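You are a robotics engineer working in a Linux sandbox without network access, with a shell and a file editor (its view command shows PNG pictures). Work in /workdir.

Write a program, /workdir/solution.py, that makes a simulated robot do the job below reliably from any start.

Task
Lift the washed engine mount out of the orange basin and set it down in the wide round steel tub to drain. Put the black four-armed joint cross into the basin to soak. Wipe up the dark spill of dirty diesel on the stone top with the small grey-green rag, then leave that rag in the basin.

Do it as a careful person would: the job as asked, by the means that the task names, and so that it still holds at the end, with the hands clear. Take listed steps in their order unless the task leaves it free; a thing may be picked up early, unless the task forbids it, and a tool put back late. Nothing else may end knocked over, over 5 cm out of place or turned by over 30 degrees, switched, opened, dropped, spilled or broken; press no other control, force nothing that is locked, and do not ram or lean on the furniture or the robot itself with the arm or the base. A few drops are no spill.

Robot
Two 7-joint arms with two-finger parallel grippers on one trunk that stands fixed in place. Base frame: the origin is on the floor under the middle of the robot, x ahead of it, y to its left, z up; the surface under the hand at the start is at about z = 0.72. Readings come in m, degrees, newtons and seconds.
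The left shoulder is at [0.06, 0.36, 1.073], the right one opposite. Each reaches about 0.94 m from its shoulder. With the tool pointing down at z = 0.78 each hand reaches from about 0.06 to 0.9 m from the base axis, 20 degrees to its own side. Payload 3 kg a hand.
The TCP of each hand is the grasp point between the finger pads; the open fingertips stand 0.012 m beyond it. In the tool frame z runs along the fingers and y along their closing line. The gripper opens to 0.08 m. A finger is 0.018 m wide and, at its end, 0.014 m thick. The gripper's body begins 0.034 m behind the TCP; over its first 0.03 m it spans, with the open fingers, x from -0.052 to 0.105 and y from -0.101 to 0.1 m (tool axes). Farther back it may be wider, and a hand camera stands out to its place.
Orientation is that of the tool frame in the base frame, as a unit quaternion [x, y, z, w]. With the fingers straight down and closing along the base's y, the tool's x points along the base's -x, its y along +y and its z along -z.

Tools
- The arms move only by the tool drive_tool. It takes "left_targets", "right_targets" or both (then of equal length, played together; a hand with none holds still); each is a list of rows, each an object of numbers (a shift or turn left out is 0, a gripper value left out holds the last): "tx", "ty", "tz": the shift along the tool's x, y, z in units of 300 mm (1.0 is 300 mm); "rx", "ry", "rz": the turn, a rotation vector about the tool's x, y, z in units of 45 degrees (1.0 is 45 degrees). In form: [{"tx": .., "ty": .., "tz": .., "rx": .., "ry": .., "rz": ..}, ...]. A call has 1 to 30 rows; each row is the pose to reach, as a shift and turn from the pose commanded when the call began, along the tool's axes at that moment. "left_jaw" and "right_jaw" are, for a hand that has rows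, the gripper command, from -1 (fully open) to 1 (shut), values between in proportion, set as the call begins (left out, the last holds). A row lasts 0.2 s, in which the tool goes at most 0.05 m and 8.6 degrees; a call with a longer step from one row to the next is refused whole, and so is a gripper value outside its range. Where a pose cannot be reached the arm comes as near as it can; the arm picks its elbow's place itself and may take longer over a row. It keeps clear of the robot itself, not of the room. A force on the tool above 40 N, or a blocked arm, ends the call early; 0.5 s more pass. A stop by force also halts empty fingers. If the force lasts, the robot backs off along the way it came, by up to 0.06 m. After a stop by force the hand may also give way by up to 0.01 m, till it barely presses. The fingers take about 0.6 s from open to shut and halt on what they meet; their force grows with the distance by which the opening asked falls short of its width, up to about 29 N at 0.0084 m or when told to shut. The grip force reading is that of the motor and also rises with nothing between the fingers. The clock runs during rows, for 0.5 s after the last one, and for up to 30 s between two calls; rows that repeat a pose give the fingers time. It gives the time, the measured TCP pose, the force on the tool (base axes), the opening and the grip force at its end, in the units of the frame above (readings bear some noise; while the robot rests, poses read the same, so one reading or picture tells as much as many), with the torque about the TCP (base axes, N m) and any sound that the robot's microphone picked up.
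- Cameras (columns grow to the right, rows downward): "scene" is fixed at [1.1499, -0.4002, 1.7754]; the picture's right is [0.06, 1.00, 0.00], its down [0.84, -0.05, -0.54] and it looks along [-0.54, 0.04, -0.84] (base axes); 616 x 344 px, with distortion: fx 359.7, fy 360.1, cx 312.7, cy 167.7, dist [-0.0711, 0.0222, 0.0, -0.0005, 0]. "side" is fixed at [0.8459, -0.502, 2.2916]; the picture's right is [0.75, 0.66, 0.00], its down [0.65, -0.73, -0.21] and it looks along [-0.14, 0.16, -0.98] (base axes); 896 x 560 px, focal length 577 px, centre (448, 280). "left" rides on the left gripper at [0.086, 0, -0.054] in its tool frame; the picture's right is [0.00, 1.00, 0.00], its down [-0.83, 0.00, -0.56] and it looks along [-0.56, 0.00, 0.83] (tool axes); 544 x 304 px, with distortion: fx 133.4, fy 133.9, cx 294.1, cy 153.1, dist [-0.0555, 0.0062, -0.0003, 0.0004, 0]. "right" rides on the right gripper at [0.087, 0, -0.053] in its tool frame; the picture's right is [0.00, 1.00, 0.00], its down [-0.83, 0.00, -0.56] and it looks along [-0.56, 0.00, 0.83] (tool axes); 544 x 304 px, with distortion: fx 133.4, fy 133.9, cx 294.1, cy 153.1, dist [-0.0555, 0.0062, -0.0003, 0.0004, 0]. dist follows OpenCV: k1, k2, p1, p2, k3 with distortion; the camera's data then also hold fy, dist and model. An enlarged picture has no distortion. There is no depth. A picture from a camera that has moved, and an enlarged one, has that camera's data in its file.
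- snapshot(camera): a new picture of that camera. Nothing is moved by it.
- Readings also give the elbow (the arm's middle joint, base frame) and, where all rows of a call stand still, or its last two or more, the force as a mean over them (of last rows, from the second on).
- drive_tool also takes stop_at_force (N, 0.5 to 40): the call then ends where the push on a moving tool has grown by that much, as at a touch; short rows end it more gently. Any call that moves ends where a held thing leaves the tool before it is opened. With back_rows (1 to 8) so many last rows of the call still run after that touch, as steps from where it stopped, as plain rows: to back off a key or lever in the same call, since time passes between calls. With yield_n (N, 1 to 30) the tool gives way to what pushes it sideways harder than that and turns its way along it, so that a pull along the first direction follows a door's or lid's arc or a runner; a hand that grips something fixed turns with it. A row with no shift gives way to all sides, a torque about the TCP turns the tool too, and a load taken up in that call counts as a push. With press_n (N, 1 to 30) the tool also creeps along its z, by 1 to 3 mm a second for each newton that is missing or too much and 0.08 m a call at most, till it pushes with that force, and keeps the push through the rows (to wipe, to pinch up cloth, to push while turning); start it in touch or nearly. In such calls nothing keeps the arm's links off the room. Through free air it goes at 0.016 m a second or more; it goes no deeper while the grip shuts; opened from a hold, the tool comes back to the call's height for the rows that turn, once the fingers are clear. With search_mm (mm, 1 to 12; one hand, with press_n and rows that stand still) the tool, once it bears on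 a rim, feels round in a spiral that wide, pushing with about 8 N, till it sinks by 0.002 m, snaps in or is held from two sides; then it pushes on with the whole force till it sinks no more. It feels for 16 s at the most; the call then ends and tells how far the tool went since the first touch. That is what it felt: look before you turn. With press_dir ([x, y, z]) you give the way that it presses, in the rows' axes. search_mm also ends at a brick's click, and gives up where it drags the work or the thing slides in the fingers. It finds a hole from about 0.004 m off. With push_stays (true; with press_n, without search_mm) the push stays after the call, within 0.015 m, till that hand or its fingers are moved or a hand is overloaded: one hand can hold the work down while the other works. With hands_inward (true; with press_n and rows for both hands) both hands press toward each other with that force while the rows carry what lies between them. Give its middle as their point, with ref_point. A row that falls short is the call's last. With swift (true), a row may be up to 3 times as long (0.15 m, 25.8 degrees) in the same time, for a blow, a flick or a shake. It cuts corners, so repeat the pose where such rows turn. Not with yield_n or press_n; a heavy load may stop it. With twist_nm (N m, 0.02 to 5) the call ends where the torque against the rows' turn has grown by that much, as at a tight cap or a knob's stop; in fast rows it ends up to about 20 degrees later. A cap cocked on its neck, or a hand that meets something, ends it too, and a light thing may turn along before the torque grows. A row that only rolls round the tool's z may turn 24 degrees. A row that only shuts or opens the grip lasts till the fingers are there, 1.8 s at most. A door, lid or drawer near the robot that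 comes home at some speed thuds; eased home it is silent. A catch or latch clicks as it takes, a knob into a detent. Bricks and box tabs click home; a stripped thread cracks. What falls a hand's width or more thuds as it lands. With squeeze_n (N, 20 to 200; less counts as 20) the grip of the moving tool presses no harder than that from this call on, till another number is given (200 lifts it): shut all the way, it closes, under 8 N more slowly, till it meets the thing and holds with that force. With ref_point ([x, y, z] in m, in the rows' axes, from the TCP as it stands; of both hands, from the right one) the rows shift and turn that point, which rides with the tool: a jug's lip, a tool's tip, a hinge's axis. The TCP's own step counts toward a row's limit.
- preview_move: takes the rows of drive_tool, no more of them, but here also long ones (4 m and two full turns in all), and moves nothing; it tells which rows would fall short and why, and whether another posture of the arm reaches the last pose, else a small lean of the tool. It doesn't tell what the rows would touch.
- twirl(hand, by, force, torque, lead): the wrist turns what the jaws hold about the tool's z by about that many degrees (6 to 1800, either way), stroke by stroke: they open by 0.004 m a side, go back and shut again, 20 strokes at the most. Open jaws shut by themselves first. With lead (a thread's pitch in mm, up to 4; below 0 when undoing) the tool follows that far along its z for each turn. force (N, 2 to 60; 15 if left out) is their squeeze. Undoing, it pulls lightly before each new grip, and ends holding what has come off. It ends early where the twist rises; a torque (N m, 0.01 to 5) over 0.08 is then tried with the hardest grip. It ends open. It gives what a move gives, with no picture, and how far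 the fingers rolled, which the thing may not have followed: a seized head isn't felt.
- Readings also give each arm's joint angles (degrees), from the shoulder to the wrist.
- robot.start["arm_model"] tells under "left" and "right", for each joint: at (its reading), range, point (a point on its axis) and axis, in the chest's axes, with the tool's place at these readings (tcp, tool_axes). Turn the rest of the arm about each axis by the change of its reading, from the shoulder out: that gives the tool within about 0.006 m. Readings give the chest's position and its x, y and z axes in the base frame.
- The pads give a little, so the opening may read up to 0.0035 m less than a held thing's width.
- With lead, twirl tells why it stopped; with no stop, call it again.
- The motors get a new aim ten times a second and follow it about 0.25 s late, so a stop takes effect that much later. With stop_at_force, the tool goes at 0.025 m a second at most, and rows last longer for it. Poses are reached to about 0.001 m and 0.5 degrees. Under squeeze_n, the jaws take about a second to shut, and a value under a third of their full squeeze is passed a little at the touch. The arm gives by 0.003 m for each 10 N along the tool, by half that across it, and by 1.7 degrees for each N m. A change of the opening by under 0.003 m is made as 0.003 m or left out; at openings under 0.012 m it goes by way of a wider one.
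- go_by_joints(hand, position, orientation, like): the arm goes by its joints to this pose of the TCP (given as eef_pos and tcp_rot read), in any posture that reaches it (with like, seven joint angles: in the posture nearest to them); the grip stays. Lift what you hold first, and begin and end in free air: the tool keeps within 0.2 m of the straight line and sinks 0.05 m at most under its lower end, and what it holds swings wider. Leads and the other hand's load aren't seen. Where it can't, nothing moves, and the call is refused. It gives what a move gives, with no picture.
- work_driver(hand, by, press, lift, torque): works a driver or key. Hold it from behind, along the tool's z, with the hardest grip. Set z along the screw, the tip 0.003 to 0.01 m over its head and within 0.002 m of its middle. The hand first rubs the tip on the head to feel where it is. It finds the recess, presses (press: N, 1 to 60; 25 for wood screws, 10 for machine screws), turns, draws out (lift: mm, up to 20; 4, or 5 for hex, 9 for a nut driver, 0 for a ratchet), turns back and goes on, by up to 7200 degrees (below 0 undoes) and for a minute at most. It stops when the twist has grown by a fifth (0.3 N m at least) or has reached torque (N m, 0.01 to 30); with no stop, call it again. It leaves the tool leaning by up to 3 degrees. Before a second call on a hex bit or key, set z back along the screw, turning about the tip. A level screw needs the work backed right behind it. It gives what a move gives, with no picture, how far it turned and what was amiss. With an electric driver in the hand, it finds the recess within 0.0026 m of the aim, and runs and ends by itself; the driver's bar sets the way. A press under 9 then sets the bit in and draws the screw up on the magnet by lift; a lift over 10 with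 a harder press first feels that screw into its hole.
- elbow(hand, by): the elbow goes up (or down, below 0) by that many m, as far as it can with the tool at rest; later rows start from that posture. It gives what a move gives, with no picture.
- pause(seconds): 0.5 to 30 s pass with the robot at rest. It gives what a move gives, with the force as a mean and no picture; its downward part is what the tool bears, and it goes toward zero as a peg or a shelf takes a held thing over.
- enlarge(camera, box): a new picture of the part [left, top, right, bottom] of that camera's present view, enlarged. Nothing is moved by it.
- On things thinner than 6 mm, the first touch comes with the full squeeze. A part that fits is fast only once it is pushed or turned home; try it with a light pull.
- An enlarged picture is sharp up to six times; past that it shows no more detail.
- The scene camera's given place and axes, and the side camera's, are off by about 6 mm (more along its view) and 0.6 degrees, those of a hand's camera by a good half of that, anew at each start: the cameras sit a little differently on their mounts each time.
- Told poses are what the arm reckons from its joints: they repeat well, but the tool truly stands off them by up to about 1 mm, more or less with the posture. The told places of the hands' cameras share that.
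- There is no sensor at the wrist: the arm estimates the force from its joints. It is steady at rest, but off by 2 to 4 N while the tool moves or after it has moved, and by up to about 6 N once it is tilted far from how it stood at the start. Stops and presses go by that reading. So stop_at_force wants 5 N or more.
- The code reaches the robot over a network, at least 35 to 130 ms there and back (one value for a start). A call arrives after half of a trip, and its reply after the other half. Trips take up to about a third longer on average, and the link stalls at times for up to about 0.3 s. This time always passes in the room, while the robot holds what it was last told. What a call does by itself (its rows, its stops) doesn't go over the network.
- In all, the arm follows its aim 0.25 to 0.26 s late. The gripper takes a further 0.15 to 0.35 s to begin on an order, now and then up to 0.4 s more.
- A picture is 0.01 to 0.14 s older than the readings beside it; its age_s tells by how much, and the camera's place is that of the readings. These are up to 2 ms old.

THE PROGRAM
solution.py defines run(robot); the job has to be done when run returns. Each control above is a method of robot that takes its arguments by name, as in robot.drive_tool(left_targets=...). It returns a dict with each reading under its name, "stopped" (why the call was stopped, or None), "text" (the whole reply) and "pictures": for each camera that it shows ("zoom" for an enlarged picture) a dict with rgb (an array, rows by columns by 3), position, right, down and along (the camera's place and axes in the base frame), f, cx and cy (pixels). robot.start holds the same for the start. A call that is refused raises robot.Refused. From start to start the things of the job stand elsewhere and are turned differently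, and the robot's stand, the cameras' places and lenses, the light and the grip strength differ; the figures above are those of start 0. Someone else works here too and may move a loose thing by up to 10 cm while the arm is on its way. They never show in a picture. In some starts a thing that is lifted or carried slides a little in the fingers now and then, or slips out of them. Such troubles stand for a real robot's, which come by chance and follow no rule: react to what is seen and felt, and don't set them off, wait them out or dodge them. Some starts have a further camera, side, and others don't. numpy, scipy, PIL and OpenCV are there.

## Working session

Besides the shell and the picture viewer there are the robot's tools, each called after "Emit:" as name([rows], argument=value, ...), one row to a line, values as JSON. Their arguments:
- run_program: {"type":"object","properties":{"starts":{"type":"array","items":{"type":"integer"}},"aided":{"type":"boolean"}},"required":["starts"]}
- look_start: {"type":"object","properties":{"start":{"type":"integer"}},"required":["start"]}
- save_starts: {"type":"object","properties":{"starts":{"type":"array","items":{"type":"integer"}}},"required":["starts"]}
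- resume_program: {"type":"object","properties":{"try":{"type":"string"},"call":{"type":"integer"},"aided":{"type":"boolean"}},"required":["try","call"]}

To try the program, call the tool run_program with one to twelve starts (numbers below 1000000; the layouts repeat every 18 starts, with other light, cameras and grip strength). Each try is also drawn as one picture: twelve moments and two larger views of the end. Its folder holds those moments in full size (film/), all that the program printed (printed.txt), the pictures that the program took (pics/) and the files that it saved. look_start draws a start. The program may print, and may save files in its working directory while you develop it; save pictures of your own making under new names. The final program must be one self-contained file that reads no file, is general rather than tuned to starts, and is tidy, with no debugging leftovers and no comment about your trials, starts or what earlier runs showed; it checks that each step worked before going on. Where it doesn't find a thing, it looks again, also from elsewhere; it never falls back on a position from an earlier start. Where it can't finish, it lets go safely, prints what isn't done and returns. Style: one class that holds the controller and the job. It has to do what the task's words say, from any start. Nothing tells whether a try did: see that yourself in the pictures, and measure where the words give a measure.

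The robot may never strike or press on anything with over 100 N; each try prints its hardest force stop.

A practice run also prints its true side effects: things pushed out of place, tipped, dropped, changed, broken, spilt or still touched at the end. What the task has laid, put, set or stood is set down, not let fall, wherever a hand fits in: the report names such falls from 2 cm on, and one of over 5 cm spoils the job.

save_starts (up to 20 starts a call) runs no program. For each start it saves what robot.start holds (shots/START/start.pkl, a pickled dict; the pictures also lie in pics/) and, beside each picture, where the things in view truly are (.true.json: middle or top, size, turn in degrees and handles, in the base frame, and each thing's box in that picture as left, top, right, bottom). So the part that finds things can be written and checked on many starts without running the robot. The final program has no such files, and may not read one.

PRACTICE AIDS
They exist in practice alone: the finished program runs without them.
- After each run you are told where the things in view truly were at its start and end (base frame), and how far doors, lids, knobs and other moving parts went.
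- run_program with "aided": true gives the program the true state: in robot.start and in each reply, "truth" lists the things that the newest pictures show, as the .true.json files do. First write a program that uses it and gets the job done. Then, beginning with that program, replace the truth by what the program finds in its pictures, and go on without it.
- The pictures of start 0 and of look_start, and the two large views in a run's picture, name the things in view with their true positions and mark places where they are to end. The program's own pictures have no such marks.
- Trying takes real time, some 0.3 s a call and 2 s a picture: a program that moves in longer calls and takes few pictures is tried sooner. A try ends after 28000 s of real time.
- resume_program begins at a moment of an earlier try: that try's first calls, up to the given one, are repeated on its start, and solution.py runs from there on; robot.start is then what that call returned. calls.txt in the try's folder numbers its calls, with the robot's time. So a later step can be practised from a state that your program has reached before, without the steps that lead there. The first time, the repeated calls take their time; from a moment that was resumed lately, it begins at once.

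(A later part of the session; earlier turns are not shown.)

Emit:
run_program(starts=[4001,4002,4003,4004,4005,4006,4007,4008,4009,4010,4011,4012])

```text
start 4001: the program ran to its end; ended at 268 s after 134 calls; force stops 1, the hardest at 40 N; side effects: none; picture: runs/034_start4001/film.png
truly, at the start (base frame, m): engine mount middle [0.617, -0.46, 0.793], turned 120.0 degrees; catch tub middle [0.704, -0.02, 0.76], turned 89.0 degrees; universal joint cross middle [0.34, -0.273, 0.733], turned -90.0 degrees; wash basin middle [0.57, -0.463, 0.789], turned -90.0 degrees; small rag middle [0.422, 0.025, 0.729], its own corners [[0.389, -0.015, 0.72], [0.391, -0.015, 0.72], [0.39, -0.016, 0.723], [0.39, -0.012, 0.728]], 23% lying open; stud nut middle [0.61, -0.423, 0.832], turned 120.0 degrees
truly, at the end (base frame, m): engine mount middle [0.702, 0.003, 0.793], turned -180.0 degrees; catch tub middle [0.704, -0.02, 0.76], turned 89.0 degrees; universal joint cross middle [0.605, -0.482, 0.737], turned -45.0 degrees; wash basin middle [0.57, -0.463, 0.789], turned -90.0 degrees; small rag middle [0.572, -0.423, 0.739], its own corners [[0.554, -0.471, 0.729], [0.555, -0.471, 0.731], [0.553, -0.471, 0.733], [0.549, -0.462, 0.744]], 19% lying open; pebble middle [0.484, 0.671, 0.952], turned 42.0 degrees; emery paper middle [0.504, -0.434, 0.734], its own corners [[0.499, -0.464, 0.724], [0.536, -0.43, 0.724], [0.506, -0.404, 0.724], [0.472, -0.439, 0.731]], 88% lying open; mount bracket middle [0.55, 0.303, 0.745], turned -90.0 degrees; wash rag middle [0.529, -0.554, 0.733], its own corners [[0.5, -0.582, 0.75], [0.561, -0.584, 0.741], [0.559, -0.524, 0.724], [0.497, -0.523, 0.729]], 96% lying open

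start 4002: the program ran to its end; ended at 277 s after 144 calls; force stops 1, the hardest at 40 N; side effects: none; picture: runs/034_start4002/film.png
truly, at the start (base frame, m): engine mount middle [0.756, -0.617, 0.793], turned 120.0 degrees; catch tub middle [0.674, -0.148, 0.76], turned 90.0 degrees; universal joint cross middle [0.39, -0.54, 0.733], turned 111.0 degrees; wash basin middle [0.709, -0.62, 0.789], turned -90.0 degrees; small rag middle [0.422, -0.075, 0.729], its own corners [[0.389, -0.115, 0.72], [0.391, -0.115, 0.72], [0.39, -0.116, 0.723], [0.39, -0.112, 0.728]], 23% lying open; mount bracket middle [0.689, 0.147, 0.745], turned -90.0 degrees
truly, at the end (base frame, m): engine mount middle [0.675, -0.125, 0.793], turned -180.0 degrees; catch tub middle [0.674, -0.148, 0.76], turned 90.0 degrees; universal joint cross middle [0.75, -0.633, 0.737], turned 93.0 degrees; wash basin middle [0.709, -0.62, 0.789], turned -90.0 degrees; small rag middle [0.714, -0.576, 0.74], its own corners [[0.663, -0.601, 0.727], [0.67, -0.601, 0.727], [0.668, -0.601, 0.729], [0.665, -0.592, 0.738]], 20% lying open; pebble middle [0.484, 0.571, 0.952], turned 42.0 degrees; big rag middle [0.48, 0.683, 0.956], its own corners [[0.397, 0.683, 0.945], [0.396, 0.683, 0.945], [0.395, 0.684, 0.946], [0.397, 0.684, 0.949]], 21% lying open; open spanner middle [0.558, 0.666, 0.948], turned 178.0 degrees

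start 4003: the program ran to its end; ended at 288 s after 146 calls; force stops 0; side effects: none; picture: runs/034_start4003/film.png
truly, at the start (base frame, m): engine mount middle [0.717, -0.467, 0.793], turned 120.0 degrees; catch tub middle [0.8, -0.08, 0.76], turned -90.0 degrees; universal joint cross middle [0.301, -0.194, 0.733], turned -30.0 degrees; wash basin middle [0.67, -0.47, 0.789], turned -90.0 degrees; small rag middle [0.422, 0.075, 0.729], its own corners [[0.389, 0.035, 0.72], [0.391, 0.035, 0.72], [0.39, 0.034, 0.723], [0.39, 0.038, 0.728]], 23% lying open; stud nut middle [0.71, -0.43, 0.832], turned 120.0 degrees; emery paper middle [0.607, -0.442, 0.734], its own corners [[0.601, -0.472, 0.724], [0.638, -0.439, 0.724], [0.612, -0.413, 0.724], [0.575, -0.446, 0.73]], 82% lying open; stud nut middle [0.746, -0.492, 0.832], turned 120.0 degrees
truly, at the end (base frame, m): engine mount middle [0.788, -0.069, 0.793], turned -180.0 degrees; catch tub middle [0.8, -0.08, 0.76], turned -90.0 degrees; universal joint cross middle [0.71, -0.51, 0.737], turned -90.0 degrees; wash basin middle [0.671, -0.471, 0.789], turned -90.0 degrees; small rag middle [0.663, -0.455, 0.741], its own corners [[0.61, -0.478, 0.733], [0.612, -0.479, 0.733], [0.614, -0.478, 0.735], [0.612, -0.468, 0.742]], 18% lying open

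start 4004: the program ran to its end; ended at 281 s after 144 calls; force stops 0; side effects: none; picture: runs/034_start4004/film.png
truly, at the start (base frame, m): engine mount middle [0.753, -0.467, 0.793], turned 120.0 degrees; catch tub middle [0.731, -0.036, 0.76], turned 170.0 degrees; universal joint cross middle [0.354, -0.286, 0.733], turned 138.0 degrees; wash basin middle [0.706, -0.47, 0.789], turned -90.0 degrees; small rag middle [0.472, 0.075, 0.729], its own corners [[0.439, 0.035, 0.72], [0.441, 0.035, 0.72], [0.44, 0.034, 0.723], [0.44, 0.038, 0.728]], 23% lying open; stud nut middle [0.746, -0.43, 0.832], turned 120.0 degrees
truly, at the end (base frame, m): engine mount middle [0.731, -0.017, 0.793], turned 180.0 degrees; catch tub middle [0.731, -0.036, 0.76], turned 169.0 degrees; universal joint cross middle [0.744, -0.486, 0.737], turned 140.0 degrees; wash basin middle [0.706, -0.47, 0.789], turned -90.0 degrees; small rag middle [0.71, -0.421, 0.743], its own corners [[0.738, -0.465, 0.741], [0.739, -0.463, 0.74], [0.736, -0.466, 0.744], [0.727, -0.472, 0.751]], 19% lying open

start 4005: the program ran to its end; ended at 282 s after 148 calls; force stops 0; side effects: spilled 102 ml or g; something was spilt; picture: runs/034_start4005/film.png
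truly, at the start (base frame, m): engine mount middle [0.797, -0.617, 0.793], turned 120.0 degrees; catch tub middle [0.799, -0.189, 0.76], turned 98.0 degrees; universal joint cross middle [0.426, -0.53, 0.733], turned -139.0 degrees; wash basin middle [0.75, -0.62, 0.789], turned -90.0 degrees; small rag middle [0.522, -0.075, 0.729], its own corners [[0.489, -0.115, 0.72], [0.491, -0.115, 0.72], [0.49, -0.116, 0.723], [0.49, -0.112, 0.728]], 23% lying open
truly, at the end (base frame, m): engine mount middle [0.8, -0.167, 0.793], turned -180.0 degrees; catch tub middle [0.799, -0.189, 0.76], turned 98.0 degrees; universal joint cross middle [0.79, -0.63, 0.737], turned -135.0 degrees; wash basin middle [0.75, -0.62, 0.789], turned -90.0 degrees; small rag middle [0.753, -0.571, 0.735], its own corners [[0.735, -0.622, 0.724], [0.736, -0.622, 0.725], [0.733, -0.623, 0.725], [0.727, -0.619, 0.732]], 20% lying open; pebble middle [0.584, 0.571, 0.952], turned 42.0 degrees

start 4006: the program ran to its end; ended at 257 s after 133 calls; force stops 0; side effects: none; picture: runs/034_start4006/film.png
truly, at the start (base frame, m): engine mount middle [0.617, -0.656, 0.793], turned 120.0 degrees; catch tub middle [0.656, -0.25, 0.76], turned -85.0 degrees; universal joint cross middle [0.34, -0.469, 0.733], turned -90.0 degrees; wash basin middle [0.57, -0.659, 0.789], turned -90.0 degrees; small rag middle [0.422, 0.025, 0.729], its own corners [[0.389, -0.015, 0.72], [0.391, -0.015, 0.72], [0.39, -0.016, 0.723], [0.39, -0.012, 0.728]], 23% lying open; stud nut middle [0.61, -0.619, 0.832], turned 120.0 degrees; stud nut middle [0.646, -0.681, 0.832], turned 120.0 degrees; emery paper middle [0.507, -0.632, 0.734], its own corners [[0.501, -0.661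, 0.724], [0.538, -0.628, 0.724], [0.512, -0.602, 0.724], [0.475, -0.636, 0.73]], 85% lying open
truly, at the end (base frame, m): engine mount middle [0.654, -0.23, 0.793], turned 180.0 degrees; catch tub middle [0.656, -0.25, 0.76], turned -85.0 degrees; universal joint cross middle [0.607, -0.673, 0.737], turned -83.0 degrees; wash basin middle [0.57, -0.659, 0.789], turned -90.0 degrees; small rag middle [0.572, -0.613, 0.739], its own corners [[0.521, -0.639, 0.732], [0.523, -0.639, 0.733], [0.524, -0.637, 0.735], [0.522, -0.63, 0.739]], 19% lying open; pebble middle [0.484, 0.671, 0.952], turned 42.0 degrees; stud nut middle [0.618, -0.218, 0.832], turned 180.0 degrees

start 4007: the program ran to its end; ended at 267 s after 135 calls; force stops 0; side effects: none; picture: runs/034_start4007/film.png
truly, at the start (base frame, m): engine mount middle [0.617, -0.549, 0.793], turned 120.0 degrees; catch tub middle [0.7, -0.162, 0.76], turned -90.0 degrees; universal joint cross middle [0.364, -0.239, 0.733], turned -77.0 degrees; wash basin middle [0.57, -0.552, 0.789], turned -90.0 degrees; small rag middle [0.422, 0.025, 0.729], its own corners [[0.389, -0.015, 0.72], [0.391, -0.015, 0.72], [0.39, -0.016, 0.723], [0.39, -0.012, 0.728]], 23% lying open; stud nut middle [0.61, -0.512, 0.832], turned 120.0 degrees; stud nut middle [0.646, -0.574, 0.832], turned 120.0 degrees; emery paper middle [0.508, -0.525, 0.734], its own corners [[0.501, -0.554, 0.724], [0.538, -0.521, 0.724], [0.512, -0.495, 0.724], [0.475, -0.528, 0.73]], 83% lying open; wash rag middle [0.529, -0.643, 0.733], its own corners [[0.5, -0.671, 0.75], [0.562, -0.672, 0.741], [0.559, -0.613, 0.724], [0.497, -0.611, 0.729]], 97% lying open
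truly, at the end (base frame, m): engine mount middle [0.701, -0.144, 0.793], turned 180.0 degrees; catch tub middle [0.7, -0.162, 0.76], turned -90.0 degrees; universal joint cross middle [0.611, -0.565, 0.737], turned -45.0 degrees; wash basin middle [0.57, -0.552, 0.789], turned -90.0 degrees; small rag middle [0.571, -0.505, 0.74], its own corners [[0.594, -0.552, 0.749], [0.596, -0.55, 0.749], [0.596, -0.553, 0.75], [0.587, -0.556, 0.749]], 18% lying open; pebble middle [0.484, 0.671, 0.952], turned 42.0 degrees; emery paper middle [0.508, -0.525, 0.734], its own corners [[0.501, -0.554, 0.724], [0.538, -0.521, 0.724], [0.512, -0.495, 0.724], [0.475, -0.528, 0.73]], 83% lying open

start 4008: the program ran to its end; ended at 267 s after 135 calls; force stops 0; side effects: none; picture: runs/034_start4008/film.png
truly, at the start (base frame, m): engine mount middle [0.617, -0.598, 0.793], turned 120.0 degrees; catch tub middle [0.702, -0.128, 0.76], turned 90.0 degrees; universal joint cross middle [0.455, -0.287, 0.733], turned -118.0 degrees; wash basin middle [0.57, -0.601, 0.789], turned -90.0 degrees; small rag middle [0.422, 0.075, 0.729], its own corners [[0.389, 0.035, 0.72], [0.391, 0.035, 0.72], [0.39, 0.034, 0.723], [0.39, 0.038, 0.728]], 23% lying open; stud nut middle [0.61, -0.561, 0.832], turned 120.0 degrees
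truly, at the end (base frame, m): engine mount middle [0.697, -0.113, 0.793], turned 180.0 degrees; catch tub middle [0.702, -0.128, 0.76], turned 90.0 degrees; universal joint cross middle [0.61, -0.617, 0.737], turned -45.0 degrees; wash basin middle [0.57, -0.601, 0.789], turned -90.0 degrees; small rag middle [0.57, -0.557, 0.739], its own corners [[0.594, -0.604, 0.749], [0.597, -0.601, 0.75], [0.597, -0.603, 0.751], [0.588, -0.608, 0.748]], 19% lying open; emery paper middle [0.507, -0.574, 0.734], its own corners [[0.5, -0.603, 0.724], [0.538, -0.57, 0.724], [0.512, -0.544, 0.724], [0.475, -0.577, 0.73]], 83% lying open

start 4009: the program ran to its end; ended at 287 s after 146 calls; force stops 0; side effects: none; picture: runs/034_start4009/film.png
truly, at the start (base frame, m): engine mount middle [0.667, -0.607, 0.793], turned 120.0 degrees; catch tub middle [0.75, -0.22, 0.76], turned -90.0 degrees; universal joint cross middle [0.485, -0.267, 0.733], turned -22.0 degrees; wash basin middle [0.62, -0.61, 0.789], turned -90.0 degrees; small rag middle [0.472, 0.025, 0.729], its own corners [[0.439, -0.015, 0.72], [0.441, -0.015, 0.72], [0.44, -0.016, 0.723], [0.44, -0.012, 0.728]], 23% lying open; stud nut middle [0.66, -0.57, 0.832], turned 120.0 degrees; mount bracket middle [0.6, 0.157, 0.745], turned -90.0 degrees; emery paper middle [0.557, -0.583, 0.734], its own corners [[0.551, -0.612, 0.724], [0.588, -0.579, 0.724], [0.562, -0.553, 0.724], [0.525, -0.586, 0.73]], 83% lying open; stud nut middle [0.696, -0.632, 0.832], turned 120.0 degrees
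truly, at the end (base frame, m): engine mount middle [0.744, -0.202, 0.793], turned -180.0 degrees; catch tub middle [0.75, -0.22, 0.76], turned -90.0 degrees; universal joint cross middle [0.662, -0.636, 0.737], turned -90.0 degrees; wash basin middle [0.62, -0.61, 0.789], turned -90.0 degrees; small rag middle [0.616, -0.578, 0.739], its own corners [[0.565, -0.601, 0.727], [0.567, -0.602, 0.727], [0.566, -0.6, 0.73], [0.565, -0.591, 0.739]], 18% lying open; pebble middle [0.534, 0.671, 0.952], turned 42.0 degrees

start 4010: the program ran to its end; ended at 261 s after 134 calls; force stops 0; side effects: none; picture: runs/034_start4010/film.png
truly, at the start (base frame, m): engine mount middle [0.617, -0.519, 0.793], turned 120.0 degrees; catch tub middle [0.7, -0.132, 0.76], turned -90.0 degrees; universal joint cross middle [0.34, -0.332, 0.733], turned -90.0 degrees; wash basin middle [0.57, -0.522, 0.789], turned -90.0 degrees; small rag middle [0.422, -0.025, 0.729], its own corners [[0.389, -0.065, 0.72], [0.391, -0.065, 0.72], [0.39, -0.066, 0.723], [0.39, -0.062, 0.728]], 23% lying open; stud nut middle [0.61, -0.482, 0.832], turned 120.0 degrees
truly, at the end (base frame, m): engine mount middle [0.698, -0.121, 0.793], turned -179.0 degrees; catch tub middle [0.7, -0.132, 0.76], turned -90.0 degrees; universal joint cross middle [0.606, -0.541, 0.737], turned -45.0 degrees; wash basin middle [0.57, -0.522, 0.789], turned -90.0 degrees; small rag middle [0.57, -0.482, 0.739], its own corners [[0.593, -0.532, 0.752], [0.595, -0.531, 0.753], [0.591, -0.534, 0.753], [0.584, -0.536, 0.75]], 19% lying open; pebble middle [0.484, 0.621, 0.952], turned 42.0 degrees; emery paper middle [0.507, -0.495, 0.734], its own corners [[0.501, -0.524, 0.724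], [0.538, -0.491, 0.724], [0.512, -0.465, 0.724], [0.475, -0.498, 0.73]], 82% lying open

start 4011: the program ran to its end; ended at 130 s after 148 calls; force stops 0; side effects: spilled 21 ml or g; something was spilt; picture: runs/034_start4011/film.png
truly, at the start (base frame, m): engine mount middle [0.748, -0.467, 0.793], turned 120.0 degrees; catch tub middle [0.831, -0.08, 0.76], turned -90.0 degrees; universal joint cross middle [0.328, -0.387, 0.733], turned 111.0 degrees; wash basin middle [0.701, -0.47, 0.789], turned -90.0 degrees; small rag middle [0.422, 0.075, 0.729], its own corners [[0.389, 0.035, 0.72], [0.391, 0.035, 0.72], [0.39, 0.034, 0.723], [0.39, 0.038, 0.728]], 23% lying open; emery paper middle [0.638, -0.443, 0.734], its own corners [[0.631, -0.472, 0.724], [0.669, -0.44, 0.724], [0.644, -0.413, 0.724], [0.606, -0.446, 0.73]], 84% lying open; stud nut middle [0.741, -0.43, 0.832], turned 120.0 degrees
truly, at the end (base frame, m): engine mount middle [0.71, -0.401, 0.79], turned 98.0 degrees; catch tub middle [0.831, -0.08, 0.76], turned -90.0 degrees; universal joint cross middle [0.328, -0.387, 0.733], turned 111.0 degrees; wash basin middle [0.703, -0.469, 0.789], turned -88.0 degrees; small rag middle [0.422, 0.075, 0.729], its own corners [[0.389, 0.035, 0.72], [0.391, 0.035, 0.72], [0.39, 0.034, 0.723], [0.39, 0.038, 0.728]], 23% lying open
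Stopped, as the mount could not be picked up. Not done: set the engine mount down in the tub; put the joint cross into the basin; wipe up the spill; leave the rag in the basin.

start 4012: the program ran to its end; ended at 267 s after 132 calls; force stops 0; side effects: none; picture: runs/034_start4012/film.png
truly, at the start (base frame, m): engine mount middle [0.742, -0.567, 0.793], turned 120.0 degrees; catch tub middle [0.825, -0.18, 0.76], turned -90.0 degrees; universal joint cross middle [0.358, -0.508, 0.733], turned -34.0 degrees; wash basin middle [0.695, -0.57, 0.789], turned -90.0 degrees; small rag middle [0.422, -0.025, 0.729], its own corners [[0.389, -0.065, 0.72], [0.391, -0.065, 0.72], [0.39, -0.066, 0.723], [0.39, -0.062, 0.728]], 23% lying open
truly, at the end (base frame, m): engine mount middle [0.819, -0.163, 0.793], turned 180.0 degrees; catch tub middle [0.825, -0.18, 0.76], turned -90.0 degrees; universal joint cross middle [0.739, -0.595, 0.737], turned -37.0 degrees; wash basin middle [0.695, -0.57, 0.789], turned -90.0 degrees; small rag middle [0.7, -0.524, 0.735], its own corners [[0.651, -0.547, 0.728], [0.652, -0.548, 0.728], [0.65, -0.547, 0.73], [0.647, -0.54, 0.735]], 20% lying open; pebble middle [0.484, 0.621, 0.952], turned 42.0 degrees
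```

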